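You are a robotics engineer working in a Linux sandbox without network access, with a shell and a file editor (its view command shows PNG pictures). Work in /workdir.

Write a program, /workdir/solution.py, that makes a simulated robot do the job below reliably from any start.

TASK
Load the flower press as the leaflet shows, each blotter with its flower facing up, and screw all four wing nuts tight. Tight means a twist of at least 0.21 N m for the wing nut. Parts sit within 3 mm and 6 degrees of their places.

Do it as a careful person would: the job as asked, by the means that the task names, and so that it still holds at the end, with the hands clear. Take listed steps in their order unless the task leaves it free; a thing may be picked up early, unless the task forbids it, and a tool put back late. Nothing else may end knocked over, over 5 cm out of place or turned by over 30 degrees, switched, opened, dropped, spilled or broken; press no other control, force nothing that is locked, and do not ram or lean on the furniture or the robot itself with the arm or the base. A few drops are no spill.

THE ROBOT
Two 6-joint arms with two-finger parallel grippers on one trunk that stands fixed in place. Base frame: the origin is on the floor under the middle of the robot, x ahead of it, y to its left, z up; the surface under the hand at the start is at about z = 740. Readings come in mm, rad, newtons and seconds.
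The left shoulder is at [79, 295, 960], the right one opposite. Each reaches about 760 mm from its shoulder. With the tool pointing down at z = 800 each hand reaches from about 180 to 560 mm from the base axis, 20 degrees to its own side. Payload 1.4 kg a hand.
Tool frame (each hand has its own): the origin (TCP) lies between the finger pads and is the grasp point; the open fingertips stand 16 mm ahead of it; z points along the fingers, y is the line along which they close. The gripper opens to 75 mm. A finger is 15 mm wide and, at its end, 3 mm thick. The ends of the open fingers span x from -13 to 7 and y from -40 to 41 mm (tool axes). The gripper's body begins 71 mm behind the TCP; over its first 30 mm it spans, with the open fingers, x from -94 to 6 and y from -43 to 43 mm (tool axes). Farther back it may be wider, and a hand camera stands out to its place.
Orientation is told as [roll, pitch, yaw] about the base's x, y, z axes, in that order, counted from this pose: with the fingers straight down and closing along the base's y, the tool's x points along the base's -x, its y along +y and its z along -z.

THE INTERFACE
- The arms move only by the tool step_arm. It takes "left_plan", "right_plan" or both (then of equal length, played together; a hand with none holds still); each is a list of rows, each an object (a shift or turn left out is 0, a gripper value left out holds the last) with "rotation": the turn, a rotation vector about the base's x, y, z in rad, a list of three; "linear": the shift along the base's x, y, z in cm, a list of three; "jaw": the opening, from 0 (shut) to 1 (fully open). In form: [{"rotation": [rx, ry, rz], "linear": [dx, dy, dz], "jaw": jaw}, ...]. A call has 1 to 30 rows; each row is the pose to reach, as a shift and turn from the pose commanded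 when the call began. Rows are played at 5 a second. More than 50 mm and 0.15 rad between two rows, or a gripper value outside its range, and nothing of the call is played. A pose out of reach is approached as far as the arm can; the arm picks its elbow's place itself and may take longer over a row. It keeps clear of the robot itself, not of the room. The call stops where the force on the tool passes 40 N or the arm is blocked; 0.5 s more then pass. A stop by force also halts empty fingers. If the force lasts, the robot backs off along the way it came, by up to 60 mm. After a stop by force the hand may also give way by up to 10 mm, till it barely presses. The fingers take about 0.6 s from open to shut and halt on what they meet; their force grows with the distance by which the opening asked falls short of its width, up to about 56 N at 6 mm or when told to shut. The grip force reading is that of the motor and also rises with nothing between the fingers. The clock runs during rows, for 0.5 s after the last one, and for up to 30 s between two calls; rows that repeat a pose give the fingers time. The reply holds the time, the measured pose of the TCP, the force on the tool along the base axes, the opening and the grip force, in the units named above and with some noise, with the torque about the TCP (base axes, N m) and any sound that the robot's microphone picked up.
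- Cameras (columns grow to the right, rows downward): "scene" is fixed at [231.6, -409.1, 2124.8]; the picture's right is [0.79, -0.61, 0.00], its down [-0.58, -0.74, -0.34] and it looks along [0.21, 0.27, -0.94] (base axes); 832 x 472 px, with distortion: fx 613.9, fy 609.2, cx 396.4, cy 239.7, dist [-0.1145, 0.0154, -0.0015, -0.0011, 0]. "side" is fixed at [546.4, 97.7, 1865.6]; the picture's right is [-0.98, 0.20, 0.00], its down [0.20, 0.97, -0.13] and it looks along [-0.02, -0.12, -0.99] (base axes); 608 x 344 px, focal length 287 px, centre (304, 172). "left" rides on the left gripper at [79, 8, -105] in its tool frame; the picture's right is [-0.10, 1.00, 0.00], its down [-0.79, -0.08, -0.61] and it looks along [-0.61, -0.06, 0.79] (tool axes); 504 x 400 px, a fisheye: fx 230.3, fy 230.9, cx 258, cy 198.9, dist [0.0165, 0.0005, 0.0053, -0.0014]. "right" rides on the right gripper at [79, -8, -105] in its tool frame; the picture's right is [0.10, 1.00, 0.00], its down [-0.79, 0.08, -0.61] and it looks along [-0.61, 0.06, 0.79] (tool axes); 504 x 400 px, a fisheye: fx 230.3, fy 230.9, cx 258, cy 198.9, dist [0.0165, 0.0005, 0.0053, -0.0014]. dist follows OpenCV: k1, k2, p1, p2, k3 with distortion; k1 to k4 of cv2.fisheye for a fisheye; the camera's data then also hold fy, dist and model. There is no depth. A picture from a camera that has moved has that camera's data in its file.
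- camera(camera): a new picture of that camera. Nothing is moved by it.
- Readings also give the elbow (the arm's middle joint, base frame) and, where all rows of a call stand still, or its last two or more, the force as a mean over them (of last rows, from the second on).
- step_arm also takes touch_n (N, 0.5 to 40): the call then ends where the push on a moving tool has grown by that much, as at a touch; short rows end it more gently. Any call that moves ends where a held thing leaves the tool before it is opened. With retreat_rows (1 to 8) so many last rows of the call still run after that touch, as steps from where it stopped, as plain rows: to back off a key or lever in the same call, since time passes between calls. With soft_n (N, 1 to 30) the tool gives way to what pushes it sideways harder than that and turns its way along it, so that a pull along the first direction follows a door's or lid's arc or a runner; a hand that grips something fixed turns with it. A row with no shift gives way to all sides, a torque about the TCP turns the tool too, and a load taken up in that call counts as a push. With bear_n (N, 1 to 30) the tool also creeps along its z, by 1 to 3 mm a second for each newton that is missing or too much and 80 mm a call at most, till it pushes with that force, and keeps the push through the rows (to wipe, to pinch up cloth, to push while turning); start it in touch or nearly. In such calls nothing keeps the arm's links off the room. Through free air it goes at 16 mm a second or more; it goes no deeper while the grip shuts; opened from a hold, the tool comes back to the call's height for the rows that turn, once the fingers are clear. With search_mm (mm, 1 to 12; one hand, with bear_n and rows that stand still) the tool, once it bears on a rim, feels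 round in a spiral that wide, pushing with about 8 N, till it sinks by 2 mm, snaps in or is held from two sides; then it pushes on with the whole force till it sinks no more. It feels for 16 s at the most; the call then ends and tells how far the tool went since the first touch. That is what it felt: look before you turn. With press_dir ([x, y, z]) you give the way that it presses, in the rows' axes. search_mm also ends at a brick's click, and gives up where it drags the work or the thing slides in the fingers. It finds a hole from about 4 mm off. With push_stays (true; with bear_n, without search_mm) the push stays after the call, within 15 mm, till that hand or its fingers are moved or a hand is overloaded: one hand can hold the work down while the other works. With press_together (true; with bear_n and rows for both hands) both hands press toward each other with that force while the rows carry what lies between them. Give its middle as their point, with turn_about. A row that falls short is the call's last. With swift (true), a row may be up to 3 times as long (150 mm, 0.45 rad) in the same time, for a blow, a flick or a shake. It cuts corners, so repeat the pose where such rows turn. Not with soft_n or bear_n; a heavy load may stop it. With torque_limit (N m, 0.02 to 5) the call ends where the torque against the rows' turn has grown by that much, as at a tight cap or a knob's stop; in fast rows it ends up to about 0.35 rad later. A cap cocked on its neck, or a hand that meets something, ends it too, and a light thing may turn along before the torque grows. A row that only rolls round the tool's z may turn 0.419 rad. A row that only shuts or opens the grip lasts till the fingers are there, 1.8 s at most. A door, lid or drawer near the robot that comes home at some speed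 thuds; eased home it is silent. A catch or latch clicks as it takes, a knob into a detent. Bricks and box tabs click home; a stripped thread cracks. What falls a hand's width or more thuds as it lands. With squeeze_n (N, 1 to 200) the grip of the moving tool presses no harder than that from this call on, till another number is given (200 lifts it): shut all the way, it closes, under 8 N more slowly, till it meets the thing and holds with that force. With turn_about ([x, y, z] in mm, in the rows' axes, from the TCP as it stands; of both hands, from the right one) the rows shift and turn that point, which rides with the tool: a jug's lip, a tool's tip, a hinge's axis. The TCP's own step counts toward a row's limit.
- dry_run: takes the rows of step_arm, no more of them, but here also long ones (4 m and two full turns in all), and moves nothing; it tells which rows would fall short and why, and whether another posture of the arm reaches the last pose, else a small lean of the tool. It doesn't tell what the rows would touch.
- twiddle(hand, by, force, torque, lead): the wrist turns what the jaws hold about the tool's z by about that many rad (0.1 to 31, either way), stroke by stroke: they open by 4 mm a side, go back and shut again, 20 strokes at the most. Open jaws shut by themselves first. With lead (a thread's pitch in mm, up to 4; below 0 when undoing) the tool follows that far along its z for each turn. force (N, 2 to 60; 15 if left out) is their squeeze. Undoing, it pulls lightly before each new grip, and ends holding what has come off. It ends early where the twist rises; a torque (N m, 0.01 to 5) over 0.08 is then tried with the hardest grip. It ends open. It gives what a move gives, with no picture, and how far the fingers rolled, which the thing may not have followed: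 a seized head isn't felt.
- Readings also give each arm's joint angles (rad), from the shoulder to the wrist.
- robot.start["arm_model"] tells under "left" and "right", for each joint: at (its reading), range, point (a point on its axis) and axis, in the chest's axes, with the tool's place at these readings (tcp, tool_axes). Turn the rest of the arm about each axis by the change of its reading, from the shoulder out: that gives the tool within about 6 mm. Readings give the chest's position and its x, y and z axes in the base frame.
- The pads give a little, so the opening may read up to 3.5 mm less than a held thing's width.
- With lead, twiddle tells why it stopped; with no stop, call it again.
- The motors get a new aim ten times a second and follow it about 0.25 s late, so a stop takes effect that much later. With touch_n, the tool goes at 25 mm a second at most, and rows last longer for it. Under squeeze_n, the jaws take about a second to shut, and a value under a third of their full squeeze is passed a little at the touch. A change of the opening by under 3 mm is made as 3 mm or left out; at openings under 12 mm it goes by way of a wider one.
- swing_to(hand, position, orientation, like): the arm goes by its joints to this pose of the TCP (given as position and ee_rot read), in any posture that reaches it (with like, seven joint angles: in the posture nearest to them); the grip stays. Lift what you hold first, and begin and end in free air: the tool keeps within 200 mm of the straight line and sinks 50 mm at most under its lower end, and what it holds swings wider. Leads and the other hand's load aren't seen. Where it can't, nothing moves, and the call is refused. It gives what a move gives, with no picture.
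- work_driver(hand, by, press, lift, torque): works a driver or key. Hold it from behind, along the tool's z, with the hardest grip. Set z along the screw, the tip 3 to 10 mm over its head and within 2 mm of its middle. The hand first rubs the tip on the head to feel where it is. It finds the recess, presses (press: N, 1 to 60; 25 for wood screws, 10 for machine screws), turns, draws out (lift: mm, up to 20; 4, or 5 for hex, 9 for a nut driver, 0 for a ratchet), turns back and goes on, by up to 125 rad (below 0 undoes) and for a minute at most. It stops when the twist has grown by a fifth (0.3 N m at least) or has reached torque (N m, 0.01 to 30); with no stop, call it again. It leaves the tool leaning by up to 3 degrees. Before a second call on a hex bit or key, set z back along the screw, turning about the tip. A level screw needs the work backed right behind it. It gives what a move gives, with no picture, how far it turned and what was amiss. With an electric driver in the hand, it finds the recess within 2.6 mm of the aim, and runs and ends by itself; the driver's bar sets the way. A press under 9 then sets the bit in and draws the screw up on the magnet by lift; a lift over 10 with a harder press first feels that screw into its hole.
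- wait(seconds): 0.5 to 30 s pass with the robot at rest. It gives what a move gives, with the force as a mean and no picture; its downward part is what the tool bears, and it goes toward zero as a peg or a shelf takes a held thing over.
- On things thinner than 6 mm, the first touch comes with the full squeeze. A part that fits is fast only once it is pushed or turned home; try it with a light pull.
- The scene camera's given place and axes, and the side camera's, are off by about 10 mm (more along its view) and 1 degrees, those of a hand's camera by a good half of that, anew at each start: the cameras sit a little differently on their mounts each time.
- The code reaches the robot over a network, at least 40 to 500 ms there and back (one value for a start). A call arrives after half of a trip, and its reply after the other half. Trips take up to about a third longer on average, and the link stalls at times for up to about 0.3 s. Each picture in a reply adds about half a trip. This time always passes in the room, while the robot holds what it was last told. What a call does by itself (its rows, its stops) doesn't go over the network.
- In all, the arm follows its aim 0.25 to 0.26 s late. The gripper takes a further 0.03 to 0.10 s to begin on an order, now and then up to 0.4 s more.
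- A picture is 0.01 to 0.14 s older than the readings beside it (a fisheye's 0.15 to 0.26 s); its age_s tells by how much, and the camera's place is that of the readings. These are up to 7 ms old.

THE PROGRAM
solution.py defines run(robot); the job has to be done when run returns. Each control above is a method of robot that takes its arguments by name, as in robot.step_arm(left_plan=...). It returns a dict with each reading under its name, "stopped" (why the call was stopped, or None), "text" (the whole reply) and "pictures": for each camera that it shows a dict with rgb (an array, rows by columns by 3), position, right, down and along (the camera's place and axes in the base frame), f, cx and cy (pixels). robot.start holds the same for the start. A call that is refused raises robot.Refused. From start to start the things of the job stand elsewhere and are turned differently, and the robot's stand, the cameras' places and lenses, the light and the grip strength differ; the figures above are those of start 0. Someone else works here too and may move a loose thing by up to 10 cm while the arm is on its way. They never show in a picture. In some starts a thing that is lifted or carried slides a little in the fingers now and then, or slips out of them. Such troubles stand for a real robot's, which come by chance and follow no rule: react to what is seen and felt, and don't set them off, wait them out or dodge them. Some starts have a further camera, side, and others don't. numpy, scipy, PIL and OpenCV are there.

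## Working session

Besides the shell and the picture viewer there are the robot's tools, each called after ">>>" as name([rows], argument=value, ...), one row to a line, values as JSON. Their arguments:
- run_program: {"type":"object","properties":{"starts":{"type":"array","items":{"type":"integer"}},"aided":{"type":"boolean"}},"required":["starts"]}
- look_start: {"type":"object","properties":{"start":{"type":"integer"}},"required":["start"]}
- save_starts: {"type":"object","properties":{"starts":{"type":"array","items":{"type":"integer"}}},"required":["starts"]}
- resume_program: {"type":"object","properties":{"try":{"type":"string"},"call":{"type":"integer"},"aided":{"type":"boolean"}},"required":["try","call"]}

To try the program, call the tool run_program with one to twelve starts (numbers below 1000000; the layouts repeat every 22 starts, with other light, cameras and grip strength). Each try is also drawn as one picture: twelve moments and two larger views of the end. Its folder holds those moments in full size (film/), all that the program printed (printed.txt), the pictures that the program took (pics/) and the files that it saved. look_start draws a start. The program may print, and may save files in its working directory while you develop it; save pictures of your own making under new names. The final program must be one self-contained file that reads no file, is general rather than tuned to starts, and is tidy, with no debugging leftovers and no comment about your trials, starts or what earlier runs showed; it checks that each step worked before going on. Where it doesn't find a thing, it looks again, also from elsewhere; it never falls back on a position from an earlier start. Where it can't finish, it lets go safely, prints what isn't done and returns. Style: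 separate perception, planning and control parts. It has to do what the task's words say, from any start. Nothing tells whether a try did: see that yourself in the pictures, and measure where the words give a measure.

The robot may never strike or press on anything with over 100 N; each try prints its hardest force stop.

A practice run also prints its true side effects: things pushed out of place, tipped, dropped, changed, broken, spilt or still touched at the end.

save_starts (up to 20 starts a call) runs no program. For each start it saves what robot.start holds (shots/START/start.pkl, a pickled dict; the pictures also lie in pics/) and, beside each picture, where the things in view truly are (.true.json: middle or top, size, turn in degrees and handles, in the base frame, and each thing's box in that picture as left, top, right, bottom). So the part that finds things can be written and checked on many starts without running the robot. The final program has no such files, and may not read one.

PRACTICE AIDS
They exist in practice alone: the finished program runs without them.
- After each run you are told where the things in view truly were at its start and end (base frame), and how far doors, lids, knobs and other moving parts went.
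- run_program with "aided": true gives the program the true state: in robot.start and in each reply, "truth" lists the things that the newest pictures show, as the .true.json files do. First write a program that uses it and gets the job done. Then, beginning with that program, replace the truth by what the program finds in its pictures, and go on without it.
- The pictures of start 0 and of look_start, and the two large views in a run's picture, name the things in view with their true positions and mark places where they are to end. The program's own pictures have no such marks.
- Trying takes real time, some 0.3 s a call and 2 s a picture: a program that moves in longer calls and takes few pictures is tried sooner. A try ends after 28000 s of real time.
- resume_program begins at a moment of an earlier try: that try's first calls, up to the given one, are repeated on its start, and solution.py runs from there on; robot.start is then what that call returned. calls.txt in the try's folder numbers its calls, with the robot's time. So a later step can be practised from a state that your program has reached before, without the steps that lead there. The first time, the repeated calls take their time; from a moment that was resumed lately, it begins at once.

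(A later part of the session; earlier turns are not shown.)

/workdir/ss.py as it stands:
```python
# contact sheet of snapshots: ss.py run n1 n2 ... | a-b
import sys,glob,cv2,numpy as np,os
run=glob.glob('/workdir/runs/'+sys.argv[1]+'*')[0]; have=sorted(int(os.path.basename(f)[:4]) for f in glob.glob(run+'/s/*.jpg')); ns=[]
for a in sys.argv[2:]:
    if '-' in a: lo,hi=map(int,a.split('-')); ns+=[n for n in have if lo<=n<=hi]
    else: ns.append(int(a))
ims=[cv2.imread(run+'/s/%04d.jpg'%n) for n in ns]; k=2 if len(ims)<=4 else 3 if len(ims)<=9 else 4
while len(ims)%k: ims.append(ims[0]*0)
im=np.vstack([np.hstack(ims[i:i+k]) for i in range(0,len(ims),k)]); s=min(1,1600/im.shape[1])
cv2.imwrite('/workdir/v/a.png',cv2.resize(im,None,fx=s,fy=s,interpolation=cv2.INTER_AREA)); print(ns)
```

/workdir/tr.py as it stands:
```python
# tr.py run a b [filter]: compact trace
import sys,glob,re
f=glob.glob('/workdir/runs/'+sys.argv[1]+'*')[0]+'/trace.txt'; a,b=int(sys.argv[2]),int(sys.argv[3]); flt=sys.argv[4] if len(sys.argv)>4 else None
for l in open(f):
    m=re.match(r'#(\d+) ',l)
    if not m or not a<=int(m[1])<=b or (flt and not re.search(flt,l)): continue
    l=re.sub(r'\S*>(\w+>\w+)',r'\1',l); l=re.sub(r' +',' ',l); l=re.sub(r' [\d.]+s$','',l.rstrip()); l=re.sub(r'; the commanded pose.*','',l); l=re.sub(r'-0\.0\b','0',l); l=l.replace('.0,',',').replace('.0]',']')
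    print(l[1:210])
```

```bash
cd /workdir && python tr.py 033_start66 189 213 | cut -c1-170; echo; python tr.py 033_start70 157 163 | cut -c1-170; echo;  python tr.py 033_start75 72 79 | cut -c1-170; python tr.py 033_start76 126 140 | cut -c1-170
```

```text
189 look r inspect>look_at | bas0.68 nut0.00 was0.20 was0.30 inn0.3/0.1 A66
189 INSPECT nut [305.5,-193.4,745.5] lean123 roll1 sup0.92
189 PICK nut [305,-193,745] lean123 R pitch-0.72 along0 lift6.2 firm0.88 slack13 width31.0 ahead-1 head0.02 gr
190 mv r 13 [309.5,-188.2,863.5] w43.9 F [-3,-1,1] T0.01 travel>move !! None ['row 8 (row 8: joint 4 at its end (1 is at the shoulder); short by 3.0 mm and 0.087 rad)']
191 mv r 5 [312.1,-191.6,818.6] w43.9 F [-3,0,0] T0.02 travel>move
192 look r _set_aside>pick | bas0.67 inn1.1/1.3 A76
193 mv r 6 [311.3,-191.9,788.7] w43.9 F [5,2,-2] T0.00 pick>descend
193 desc r from 30 miss [0.2,-1.8,0.5,-0.4,0,-0.3] used [-0.8,-1.7,1.1] lag [-1,0,0.7]
194 look r _set_aside>pick | bas0.65 inn0.5/0.4 A73
195 mv r 8 [311,-190.9,773.7] w43.9 F [-1,0,1] T0.01 settle>descend
195 desc r from 17 miss [0.2,-1.3,1.8,-0.1,-0.2,0] used [-1,0,0.7] lag [-1.2,1,-1.1]
196 mv r 8 [309.6,-190.6,765.3] w43.8 F [-3,-1,6] T-0.15 settle>descend
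196 desc r from 19 miss [-1.1,-1.1,10.3,-0.2,0.5,0] used [-1.2,0.6,-0.4] lag [-0.1,1.5,-10.8]
197 mv r 4 [309.9,-190.3,766.3] w43.8 F [-2,-0,4] T-0.11 settle>descend
197 desc r from 10 miss [-0.8,-0.9,11.3,-0.4,0.9,0] used [-0.5,1.2,-0.4] lag [0.2,1.9,-11.8]
198 mv r 4 [309.9,-190.4,766] w43.9 F [2,-0,5] T0.13 settle>descend
198 desc r from 11 miss [-0.8,-1,11,-0.1,0.8,0.1] used [-0.1,1.6,-0.4] lag [0.7,2.6,-11.5]
199 mv r 4 [309.9,-190,764.5] w43.9 F [2,1,4] T0.11 settle>descend
199 desc r from 11 miss [-0.8,-0.5,9.5,0,0.2,-0.3] used [0.4,2.2,-0.4] lag [1.1,2.7,-10]
200 look r _set_aside>pick | bas0.79 inn0.5/0.4 A82
201 mv r 4 [309.8,-189.6,764.4] w43.8 F [-1,-2,4] T-0.20 settle>descend
201 desc r from 10 miss [-0.6,-0.8,9.6,0,0.2,-0.3] used [0.8,2.5,-0.4] lag [1.5,3.1,-10.1]
202 mv r 4 [309.8,-189.7,764.4] w43.8 F [-1,-2,4] T-0.17 settle>descend
202 desc r from 10 miss [-0.6,-0.8,9.6,0,0.2,-0.3] used [1.2,2.9,-0.4] lag [1.8,3.7,-10.1]
203 mv r 4 [309.8,-189.7,764.4] w43.8 F [-1,-2,3] T-0.15 settle>descend
203 desc r from 10 miss [-0.6,-0.8,9.6,0,0.2,-0.3] used [1.5,3.4,-0.4] lag [2.1,4.2,-10.1]
204 mv r 4 [310.3,-188.9,764.1] w43.8 F [-1,-2,4] T-0.15 settle>descend
204 desc r from 10 miss [-0.1,-0.2,9.4,-0.1,-0.1,0] used [1.9,3.8,-0.4] lag [2,3.8,-9.8]
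205 mv r 2 [311.4,-187.1,763.3] w0.0 F [-1,0,3] T-0.03 pick>set_opening
205 SETBACK the fingers didn't get hold of the nut _set_aside>pick
206 mv r 4 [311.8,-188.2,763.7] w0.0 F [0,0,-0] T0.03 free_hands>_withdraw
207 mv r 2 [311.7,-188.1,763.7] w10.0 F [-1,-1,1] T-0.01 _withdraw>set_opening
208 mv r 12 [310.5,-187.8,834.1] w10.0 F [1,-0,-0] T0.01 rise>shift !! None ['row 7 (row 7: joint 4 at its end (1 is at the shoulder); short by 5.0 mm and 0.0 rad)']
209 mv r 6 [310.4,-187.5,837.2] w10.0 F [2,-0,-1] T0.05 rise>shift !! None ['row 1 (row 1: joint 4 at its end (1 is at the shoulder); short by 8.0 mm and 0.0 rad)']
210 mv r 6 [308.8,-188.1,841.3] w10.0 F [2,0,0] T0.04 rise>shift !! None ['row 1 (row 1: joint 4 at its end (1 is at the shoulder); short by 7.0 mm and 0.0 rad)']
211 mv r 20 [299.8,-189.9,756.1] w75.0 F [1,1,-0] T-0.01 travel>move !! stopped in row 19 (right hand): the force on the tool passed its limit at 44 N (the readings are f
212 mv r 3 [299.8,-189.9,756.1] w75.0 F [1,0,0] T0.00 move>_find_command !! None ['stops so far: 1, the hardest at 44 N']
212 SETBACK the right hand stopped in row 19 (right hand): the force on the tool passed its limit at 44 N (the readings are from after the stop) travel>move
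213 mv r 4 [299.8,-189.9,756.1] w75.0 F [1,1,0] T-0.01 free_hands>_withdraw !! None ['stops so far: 1, the hardest at 44 N']

157 mv l 11 [329,218.8,783.3] w8.2 F [1,0,-2] T0.02 _set_aside>pick
158 look l _set_aside>pick | bas0.83 nut0.17 | held [-3.2,-0.1,20.1] inn0.8/0.1 A90nnnnn
159 mv l 30 [315.4,169.2,894.7] w8.2 F [4,-2,1] T0.00 travel>move
160 mv l 8 [318.2,168.7,810.9] w8.2 F [-1,-0,2] T0.01 travel>move
161 look l _set_aside>put_down | bas0.64 nut0.10 | held [-3.2,-0.1,20.1] inn1.3/0.2 A57nnnnn
162 mv l 8 [316.1,168.6,777.3] w8.2 F [-2,-0,1] T-0.03 put_down>descend
162 desc l from 33 miss [-0.6,-0.5,-0.2,0.8,-0.1,-0.2] used [0.2,-1.2,-0.3] lag [1,-0.5,0.1]
163 mv l 8 [320.3,166.3,770.4] w8.5 F [-3,1,6] T0.00 put_down>descend
163 desc l from 15 miss [3.7,-3.6,7.4,-0.4,-1.8,-0.4] used [1,-0.5,0.1] lag [-2.7,2.5,-7.7]
163 PUT nut [339,161.3,753.1] lean2 roll-1 pitch0.93 yaw-0.53 low745.0 tips746.2

72 mv l 2 [632.4,68.1,763.5] w30.6 F [-2,1,1] T-0.02 pick>set_opening
73 mv l 11 [627.9,70.3,784.9] w30.6 F [2,-2,-1] T0.03 _set_aside>pick
74 look l _set_aside>pick | boa0.45 nut0.77 | held [0.3,-0.9,14.4] inn0.5/0.0 A70b
75 mv l 25 [309.2,220.2,800] w30.1 F [-1,-0,1] T0.00 travel>move
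76 look l _set_aside>put_down | bas0.64 nut0.77 | held [0.7,-1.1,13.8] inn2.0/0.2 A69
77 mv l 8 [305.2,220.5,764.9] w30.1 F [-2,1,2] T-0.03 put_down>descend
77 desc l from 33 miss [-1.6,-0.5,-2.2,0.1,0.2,-0.3] used [-1.2,-0.6,-3.8] lag [0.6,0,-1.6]
78 mv l 8 [307.4,220.8,759.5] w30.1 F [-2,0,3] T-0.01 put_down>descend
78 desc l from 13 miss [0.6,-0.3,7.5,0.1,0.6,-0.2] used [0.6,0,-1.6] lag [0,0.3,-9]
78 PUT nut [305.6,224.6,754.4] lean20 roll18 pitch-0.73 yaw-0.00 low744.6 tips746.7
79 mv l 2 [307.6,221,760] w44.2 F [2,1,4] T0.00 put_down>set_opening
126 look l _set_aside>pick | nut0.73 | held [-0.3,0.2,15.8] inn0.2/0.0 A75
127 mv l 26 [286.8,241,869.7] w29.8 F [-7,1,2] T-0.04 travel>move !! None ['row 20 (row 20: joint 4 at its end (1 is at the shoulder); short by 2.0 mm and 0.052 rad)']
128 mv l 6 [284.5,242.3,813.8] w29.8 F [-1,-0,1] T0.00 travel>move
129 look l _set_aside>put_down | bas0.68 nut0.78 | held [-0.2,0.3,15.2] inn1.1/0.2 A72
130 mv l 8 [285.4,241.7,779.9] w29.8 F [-1,1,1] T-0.01 put_down>descend
130 desc l from 35 miss [-0.7,0.9,0.9,0,0.4,0.2] used [-0.8,0,-1.1] lag [-0.1,-0.9,-2.1]
131 mv l 9 [285.8,240.9,772.6] w29.8 F [-1,1,5] T0.14 put_down>descend
131 desc l from 16 miss [-0.2,0.3,8.5,0.1,0.7,0.1] used [-0.1,-0.9,-2.1] lag [0,-1,-10.7]
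131 PUT nut [274.9,240.3,754.2] lean5 roll-3 pitch-0.73 yaw0.00 low745.7 tips748.2
132 mv l 2 [286,241.5,772.7] w43.9 F [-1,1,4] T0.11 put_down>set_opening
133 mv l 8 [285.5,240.7,810.6] w43.9 F [2,-0,-1] T0.00 put_down>shift
134 mv l 20 [283.7,240.9,855.3] w75.0 F [3,1,-2] T-0.01 travel>move !! None ['row 2 (row 2: joint 4 at its end (1 is at the shoulder); short by 15.0 mm and 0.0 rad)']
135 mv l 19 [282.8,240.9,857.9] w75.0 F [-1,-0,0] T-0.06 travel>move !! None ['row 1 (row 1: joint 4 at its end (1 is at the shoulder); short by 15.0 mm and 0.0 rad)']
136 mv l 19 [281.4,240.9,860.6] w75.0 F [-6,2,1] T-0.01 travel>move !! None ['row 1 (row 1: joint 4 at its end (1 is at the shoulder); short by 12.0 mm and 0.0 rad)']
136 SETBACK the left hand doesn't arrive where it is to go look_at>travel
137 mv l 11 [281.2,240.6,861.2] w75.0 F [-0,-0,-1] T-0.06 travel>move !! None ['row 1 (row 1: joint 4 at its end (1 is at the shoulder); short by 10.0 mm and 0.0 rad)']
138 mv l 11 [280.5,240.9,863.7] w75.0 F [2,0,-2] T0.01 travel>move !! None ['row 1 (row 1: joint 4 at its end (1 is at the shoulder); short by 9.0 mm and 0.0 rad)']
139 mv l 11 [279.1,241.2,865.5] w75.0 F [6,-0,-2] T-0.02 travel>move !! None ['row 1 (row 1: joint 4 at its end (1 is at the shoulder); short by 6.0 mm and 0.0 rad)']
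139 SETBACK the left hand doesn't arrive where it is to go look_at>travel
140 mv l 11 [278.8,241,868.1] w75.0 F [2,1,-1] T-0.02 travel>move !! None ['row 1 (row 1: joint 4 at its end (1 is at the shoulder); short by 4.0 mm and 0.0 rad)']
```

```bash
cd /workdir && cat x3.py; cat runs/029_start6/printed.txt runs/029_start7/printed.txt | cut -c1-150 | head -60
```

```text
from dev import *
def rows_for(hand,poses):
    tw=[twist_between(hand.commanded,p) for p in poses]
    return [{"linear":(t[:3]/10).tolist(),"rotation":t[3:].tolist()} for t in tw]
def script(job,R,log):
    job.scout.survey(); job._bring_base()
    sc=job.scene; hand=job.crew.call(sc.arms['right'])
    P=np.array([350,sc.base.position[1]-200,740.])
    for pitch in (0,-.3,-.5,-.6,-.68,-.74,-.8,-.86,0.3,.6,.72,.8,.86,.92,.98):
        def at(h):
            t=tool_pose(P,0,pitch)@make_pose(-UP*FINGER_REACH); return raised(t,740+h-fingertip_height(t))
        log('ROOM',pitch,'%.2f'%hand.arm.room(at(0)))
        try:
            hand.travel(at(45),opening=44.0); hand.look()
            hand.descend(at(26),6.0); hand.look(); z0=twist_between(hand.reading,hand.commanded)[2]
            hand.descend(at(-8),3.0,may_touch=True); hand.look()
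            log('TOUCH pitch %.2f true %.3f tips %.1f lag %.1f free lag %.1f'%(pitch,np.arcsin(-hand.pose[2,0]),fingertip_height(hand.pose),twist_between(hand.reading,hand.commanded)[2],z0),R.last['right_force'],R.last['right_torque'])
            hand.shift(45)
        except Setback: pass
    hand.travel(tool_pose([330,-150,880]))
    for y,z,pitch in ((200,830,.66),(100,830,.66),(0,830,.66),(0,760,0),(-200,760,.8),(-200,760,-.72)):
        rep=R.r.dry_run(right_plan=rows_for(hand,[tool_pose([x,y,z],0,pitch) for x in np.linspace(450,160,30)]))
        R.n+=1; log('DRY',y,z,pitch,{k:v for k,v in rep.items() if k!='pictures'})
    job.to_do[:]=[]
The press is loaded and all four wing nuts are tight.
calls 178 clock 268 real 280
The press is loaded and all four wing nuts are tight.
calls 177 clock 290 real 327
```

```bash
cd /workdir && grep -h TOUCH runs/029_start6/trace.txt runs/029_start7/trace.txt | cut -c1-130; python ss.py 033_start66 194 200; ls runs/033_start66/film
```

```text
#65 TOUCH pitch 0.00 true -0.000 tips 740.1 lag -8.9 free lag -1.0 [-2.1, -1.0, 6.9] [0.07, -0.04, -0.03]
#72 TOUCH pitch -0.30 true -0.297 tips 740.8 lag -10.3 free lag -1.7 [-1.2, -0.3, 4.9] [-0.15, -0.07, 0.03]
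#79 TOUCH pitch -0.50 true -0.513 tips 740.9 lag -10.0 free lag -1.2 [-0.3, -0.8, 4.0] [-0.03, 0.05, 0.06]
#86 TOUCH pitch -0.60 true -0.613 tips 743.6 lag -13.1 free lag -1.9 [-2.8, -0.8, 5.8] [0.1, -0.78, -0.06]
#94 TOUCH pitch -0.68 true -0.696 tips 753.7 lag -16.7 free lag 4.1 [-3.6, -0.8, 5.9] [0.04, -0.75, -0.04]
#102 TOUCH pitch -0.74 true -0.715 tips 755.8 lag -9.7 free lag 13.2 [-3.3, -1.1, 7.8] [0.04, -0.86, -0.07]
#110 TOUCH pitch -0.80 true -0.727 tips 756.6 lag -7.8 free lag 25.2 [-1.0, -1.1, 17.0] [0.09, -1.8, -0.06]
#118 TOUCH pitch -0.86 true -0.672 tips 750.7 lag -26.1 free lag -25.2 [-2.0, -0.5, 1.2] [-0.03, 0.01, 0.0]
#126 TOUCH pitch 0.30 true 0.303 tips 740.1 lag -8.0 free lag -0.3 [-0.6, 1.5, 9.6] [-0.15, -0.07, -0.07]
#133 TOUCH pitch 0.60 true 0.610 tips 740.3 lag -9.2 free lag -1.2 [-8.3, -3.4, 18.2] [0.22, 0.02, 0.03]
#140 TOUCH pitch 0.72 true 0.726 tips 740.6 lag -7.7 free lag 0.9 [-9.3, 1.2, 17.9] [-0.23, 0.1, -0.2]
#147 TOUCH pitch 0.80 true 0.818 tips 740.7 lag -8.3 free lag 0.3 [-10.9, -3.9, 19.1] [0.47, 0.04, 0.26]
#154 TOUCH pitch 0.86 true 0.888 tips 740.9 lag -8.2 free lag 0.4 [-12.4, -1.3, 18.7] [0.01, 0.03, -0.07]
#161 TOUCH pitch 0.92 true 0.951 tips 740.6 lag -7.6 free lag 1.0 [-9.7, -0.3, 15.3] [0.17, 0.04, 0.07]
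#168 TOUCH pitch 0.98 true 1.007 tips 740.5 lag -8.3 free lag -0.1 [-7.5, -1.5, 11.5] [-0.15, -0.01, -0.09]
#63 TOUCH pitch 0.00 true 0.002 tips 740.2 lag -10.2 free lag -1.7 [-0.1, -0.2, 6.9] [0.08, -0.08, -0.01]
#70 TOUCH pitch -0.30 true -0.306 tips 740.7 lag -11.1 free lag -2.3 [-0.3, -0.1, 5.2] [-0.08, -0.06, 0.0]
#77 TOUCH pitch -0.50 true -0.509 tips 741.0 lag -11.6 free lag -2.6 [-2.7, -1.0, 4.6] [-0.04, -0.52, -0.03]
#85 TOUCH pitch -0.60 true -0.633 tips 755.1 lag -20.9 free lag 2.9 [-2.3, -0.4, 8.5] [-0.18, -0.92, -0.04]
#93 TOUCH pitch -0.68 true -0.662 tips 758.1 lag -9.7 free lag 17.4 [-2.6, -0.2, 10.6] [-0.28, -1.03, -0.04]
#101 TOUCH pitch -0.74 true -0.666 tips 758.1 lag -8.5 free lag 28.9 [-1.9, -1.1, 20.9] [-0.51, -2.33, 0.18]
#109 TOUCH pitch -0.80 true -0.652 tips 756.0 lag -5.8 free lag 31.2 [1.2, 1.1, 19.9] [-0.51, -2.27, 0.24]
#117 TOUCH pitch -0.86 true -0.683 tips 751.2 lag -0.2 free lag 33.1 [0.0, -0.7, 18.5] [0.16, -2.25, 0.0]
#125 TOUCH pitch 0.30 true 0.292 tips 740.3 lag -6.2 free lag 2.6 [-2.0, -0.6, 10.8] [0.01, -0.17, -0.05]
#132 TOUCH pitch 0.60 true 0.605 tips 740.6 lag -7.0 free lag 1.7 [-8.8, -2.4, 19.0] [0.02, -0.25, -0.11]
#139 TOUCH pitch 0.72 true 0.742 tips 740.8 lag -5.8 free lag 2.4 [-12.9, -1.5, 23.1] [0.15, -0.3, -0.1]
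#146 TOUCH pitch 0.80 true 0.827 tips 741.1 lag -6.1 free lag 2.3 [-11.8, -0.7, 21.1] [-0.13, -0.17, -0.22]
#153 TOUCH pitch 0.86 true 0.888 tips 740.9 lag -5.8 free lag 2.5 [-10.6, 0.4, 17.2] [-0.39, -0.11, -0.33]
#160 TOUCH pitch 0.92 true 0.949 tips 741.1 lag -5.3 free lag 2.9 [-8.4, 0.4, 12.7] [-0.21, -0.1, -0.25]
#167 TOUCH pitch 0.98 true 1.011 tips 740.6 lag -5.1 free lag 3.2 [-3.8, -0.1, 7.6] [-0.09, -0.05, -0.08]
[194, 200]
00_0s.png
01_38s.png
02_72s.png
03_107s.png
04_139s.png
05_209s.png
06_268s.png
07_376s.png
08_468s.png
09_648s.png
10_758s.png
11_871s.png
```

```bash
cd /workdir && for s in 77 79 81; do echo "== $s"; python tr.py 033_start$s 0 5000 'PICK|PUT|PUSH|SETBACK' | sed -e 's/along0 //; s/slack/sl/; s/width/w/; s/stopped in row [0-9]* (.* hand)//; s/(the readings.*)//' | cut -c1-120 | awk 'NR<=22 || /SETB/'; done; grep -B3 -m2 "blocked" runs/033_start79/trace.txt | cut -c1-200
```

```text
== 77
50 PICK nut [519,42,746] lean91 R pitch0.72 lift5.1 firm1.00 sl13 w31.0 ahead0 head1.56 gr
67 PUT nut [245.7,-76.7,751.5] lean8 roll0 pitch-0.72 yaw-1.05 low742.7 tips745.2
113 PICK nut [520,273,752] lean89 L pitch-0.09 lift0.0 firm0.99 sl13 w8.0 ahead0 head1.25 HUB
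127 PUT nut [291.3,345.2,747.1] lean92 roll1 pitch-0.06 yaw-0.00 low740.7 tips745.1
136 PICK nut [293,346,747] lean92 L pitch-0.72 lift2.9 firm0.99 sl13 w30.4 ahead-1 head-1.56 gr
158 PUT nut [306.4,-127,757.1] lean2 roll1 pitch0.94 yaw-0.78 low748.9 tips749.3
168 PICK nut [348,321,746] lean124 L pitch-0.00 lift3.9 firm1.00 sl13 w31.0 ahead0 head0.08 gr
183 PUT nut [305.1,329.6,747.7] lean118 roll0 pitch-0.12 yaw-1.31 low742.1 tips740.1
193 PICK nut [305,330,745] lean122 L pitch-0.72 lift6.2 firm0.97 sl13 w31.0 ahead-1 head1.84 gr
208 SETBACK the fingers didn't get hold of the nut _set_aside>pick
218 PICK nut [310,325,746] lean93 L pitch-0.54 lift3.3 firm1.00 sl13 w31.0 ahead-1 head1.07 gr
233 SETBACK the left hand : the held thing left the tool pick>set_opening
243 PICK nut [302,308,745] lean124 L pitch-0.00 lift4.2 firm1.00 sl13 w31.0 ahead0 head0.59 gr
257 PUT nut [275.5,315.7,746.6] lean122 roll-1 pitch0.06 yaw1.57 low740.9 tips740.5
266 PICK nut [275,317,745] lean123 L pitch-0.72 lift6.1 firm0.93 sl13 w31.0 ahead-1 head1.57 gr
281 SETBACK the fingers didn't get hold of the nut _set_aside>pick
291 PICK nut [276,309,746] lean90 L pitch0.63 lift3.7 firm1.00 sl13 w30.0 ahead-1 head-1.07 gr
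305 PUT nut [229.4,389.8,751.3] lean18 roll-7 pitch-0.66 yaw-0.00 low741.7 tips745.4
309 PICK nut [374,7,751] lean91 L pitch-0.00 lift0.0 firm0.99 sl13 w8.0 ahead0 head-1.58 HUB
324 PUT nut [304.9,330.6,746.7] lean89 roll2 pitch0.12 yaw0.26 low740.2 tips743.2
333 PICK nut [307,332,747] lean91 L pitch-0.72 lift2.9 firm1.00 sl13 w30.4 ahead-1 head1.85 gr
355 PUT nut [304.8,332.4,756.9] lean2 roll-1 pitch0.91 yaw-1.03 low748.8 tips745.4
379 SETBACK the left hand : the held thing left the tool put_down>descend
== 79
71 PUSH nut [630,-278,748] [18,44,0] [749, 749, 749, 749, 740, 740, 740]
85 PICK nut [654,-238,747] lean90 R pitch0.63 lift0.0 firm1.00 sl13 w8.0 ahead0 head0.23 HUB
100 PUT nut [352.8,-224.4,746.7] lean92 roll-2 pitch0.86 yaw-0.00 low740.3 tips744.3
108 PICK nut [351,-226,747] lean90 R pitch-0.63 lift3.0 firm1.00 sl13 w30.9 ahead-1 head1.61 gr
120 SETBACK the right hand : the held thing left the tool travel>move
128 PICK nut [325,-190,745] lean124 R pitch-0.00 lift4.3 firm1.00 sl13 w31.0 ahead0 head-0.32 gr
142 PUT nut [350.8,-225.5,747.9] lean121 roll-2 pitch-0.12 yaw-0.79 low742.1 tips740.6
151 PICK nut [350,-225,745] lean123 R pitch-0.00 lift4.2 firm1.00 sl13 w31.0 ahead0 head-0.77 gr
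165 PUT nut [335.2,-226.1,747.9] lean122 roll-3 pitch-0.12 yaw-0.79 low741.8 tips740.1
174 PICK nut [335,-226,745] lean123 R pitch-0.00 lift4.2 firm1.00 sl13 w31.0 ahead0 head-0.77 gr
188 PUT nut [334.8,-225.3,747.7] lean122 roll-2 pitch-0.12 yaw-0.79 low741.7 tips739.9
197 PICK nut [334,-225,745] lean124 R pitch-0.00 lift4.3 firm1.00 sl13 w31.0 ahead0 head-0.78 gr
211 PUT nut [334,-226.1,747.6] lean121 roll-1 pitch-0.12 yaw-0.78 low741.9 tips740.0
220 PICK nut [333,-226,745] lean123 R pitch-0.72 lift6.2 firm0.99 sl13 w31.0 ahead-1 head2.36 gr
237 SETBACK the right hand : the force on the tool passed its limit at 40 N  pick>set_opening
246 PICK nut [343,-225,746] lean90 R pitch-0.63 lift3.0 firm1.00 sl13 w31.0 ahead-3 head1.26 gr
262 PUT nut [353.4,-224.7,748] lean7 roll2 pitch0.91 yaw-0.00 low739.3 tips740.1
270 PICK nut [435,-21,747] lean93 R pitch0.09 lift1.4 firm1.00 sl13 w30.0 ahead0 head-0.10 gr
284 PUT nut [292.3,-164.9,746.5] lean94 roll0 pitch0.06 yaw0.00 low740.1 tips740.6
292 PICK nut [291,-166,746] lean90 R pitch-0.63 lift3.1 firm1.00 sl13 w30.9 ahead-1 head-0.33 gr
306 SETBACK the right hand : the held thing left the tool _set_aside>pick
315 PICK nut [242,-136,746] lean124 R pitch-0.00 lift4.2 firm1.00 sl13 w31.0 ahead0 head1.23 gr
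339 SETBACK the right hand : the arm was blocked travel>move
392 SETBACK the right hand : the arm was blocked travel>move
424 SETBACK the right hand : the arm was blocked travel>move
521 SETBACK the right hand : the arm was blocked travel>move
574 SETBACK the right hand : the arm was blocked (forearm on something outside) travel>move
605 SETBACK the right hand : the arm was blocked (forearm on something outside) travel>move
659 SETBACK the right hand : the arm was blocked (forearm on something outside) travel>move
735 SETBACK the right hand : the arm was blocked (forearm on something outside) travel>move
== 81
76 PICK nut [555,108,752] lean92 L pitch0.45 lift0.2 firm1.00 sl13 w8.0 ahead1 head-0.17 HUB
91 PUT nut [335.3,255.5,745.2] lean88 roll-2 pitch0.48 yaw-0.26 low738.5 tips742.9
99 PICK nut [335,256,747] lean91 L pitch-0.72 lift2.9 firm0.80 sl13 w30.2 ahead0 head-1.85 gr
121 PUT nut [353.9,269.9,752.5] lean1 roll1 pitch0.93 yaw0.27 low744.4 tips746.1
129 PICK board [489,180,759] lean0 L pitch0.00 lift0.0 firm1.00 sl13 w46.0 ahead0 head0.00
143 PUT board [305.3,134.4,749.5] lean0 roll-0 pitch0.00 yaw0.00 low743.2 tips739.1
146 PUSH nut [582,178,747] [18,44,0] [749, 749, 749, 744, 740, 740, 740]
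159 PICK nut [598,218,747] lean90 L pitch0.54 lift3.4 firm0.81 sl7 w29.5 ahead3 head-0.78 gr
173 PUT nut [249.3,257.9,760.4] lean24 roll20 pitch-0.73 yaw-0.00 low750.5 tips752.6
#337 look r _persist>_set_aside>inspect>look_at | boa0.16 inn0.4/0.1 A76 0.2s
#337 INSPECT nut [362.9,-391.5,745.5] lean124 roll-0 sup0.89
#337 PICK nut [363,-392,745] lean124 R pitch-0.72 along0 lift6.2 firm0.92 slack13 width31.0 ahead-1 head-2.35  gr
#338    mv r 30 [377.6,-359.6,865.6] w43.9 F [2,0,0] T0.01 _persist>_set_aside>pick>travel>move !! stopped in row 30 (right hand): the arm was blocked; the commanded pose is now the measured one ['the
#339    mv r 3 [377.7,-359.5,865.6] w43.9 F [2,0,-0] T0.02 _persist>_set_aside>pick>travel>move>_find_command !! None ['stops so far: 2, the hardest at 40 N']
#339 SETBACK the right hand stopped in row 30 (right hand): the arm was blocked _persist>_set_aside>pick>travel>move
```

```bash
cd /workdir && ls && wc src/*.py
```

```text
D.pkl
X0.pkl
__pycache__
a1.py
a10.py
a2.py
a3.py
a4.py
a5.py
a6.py
a7.py
a8.py
a9.py
all5.sh
b1.py
b2.py
b3.py
b4.py
b5.py
b6.py
b7.py
build.py
c1.py
c2.py
c3.py
c4.py
c5.py
c6.py
c7.py
cols.pkl
common.py
d1.py
d2.py
d3.py
d4.py
d5.py
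d6.py
d7.py
d8.py
dev.py
devtruth.py
e1.py
e2.py
e3.py
e4.py
ed.py
f1.py
fitted.pkl
fp.pkl
fpts.pkl
g1.py
g2.py
g3.py
g4.py
g5.py
g6.py
g7.py
h1.py
h2.py
h3.py
h4.py
harness.py
holes0.pkl
holes6.pkl
holes8.pkl
k1.py
k2.py
k3.py
k4.py
k5.py
k6.py
kin.py
lib.py
m1.py
m2.py
m3.py
m4.py
mounts.pkl
n1.py
n2.py
n3.py
n4.py
n5.py
n6.py
n7.py
o1.pkl
o1.txt
o2.pkl
o2.txt
off.py
old
pics
poses.pkl
rig.py
runs
sh.py
shots
solution.py
src
ss.py
start0
stub.sh
sv.py
t1.py
t2.py
tr.py
v
x1.py
x2.py
x3.py
zoom.py
   132    491   4011 src/p0_geometry.py
   217   1391  10777 src/p1_model.py
   284   1870  16098 src/p2_vision.py
   316   1841  16789 src/p3_scene.py
   307   2119  18826 src/p3b_finder.py
   372   2568  19926 src/p4_planning.py
   176    869   8309 src/p5_control.py
   432   2386  22825 src/p6_skills.py
   186    795   8635 src/p7_job.py
  2422  14330 126196 total
```

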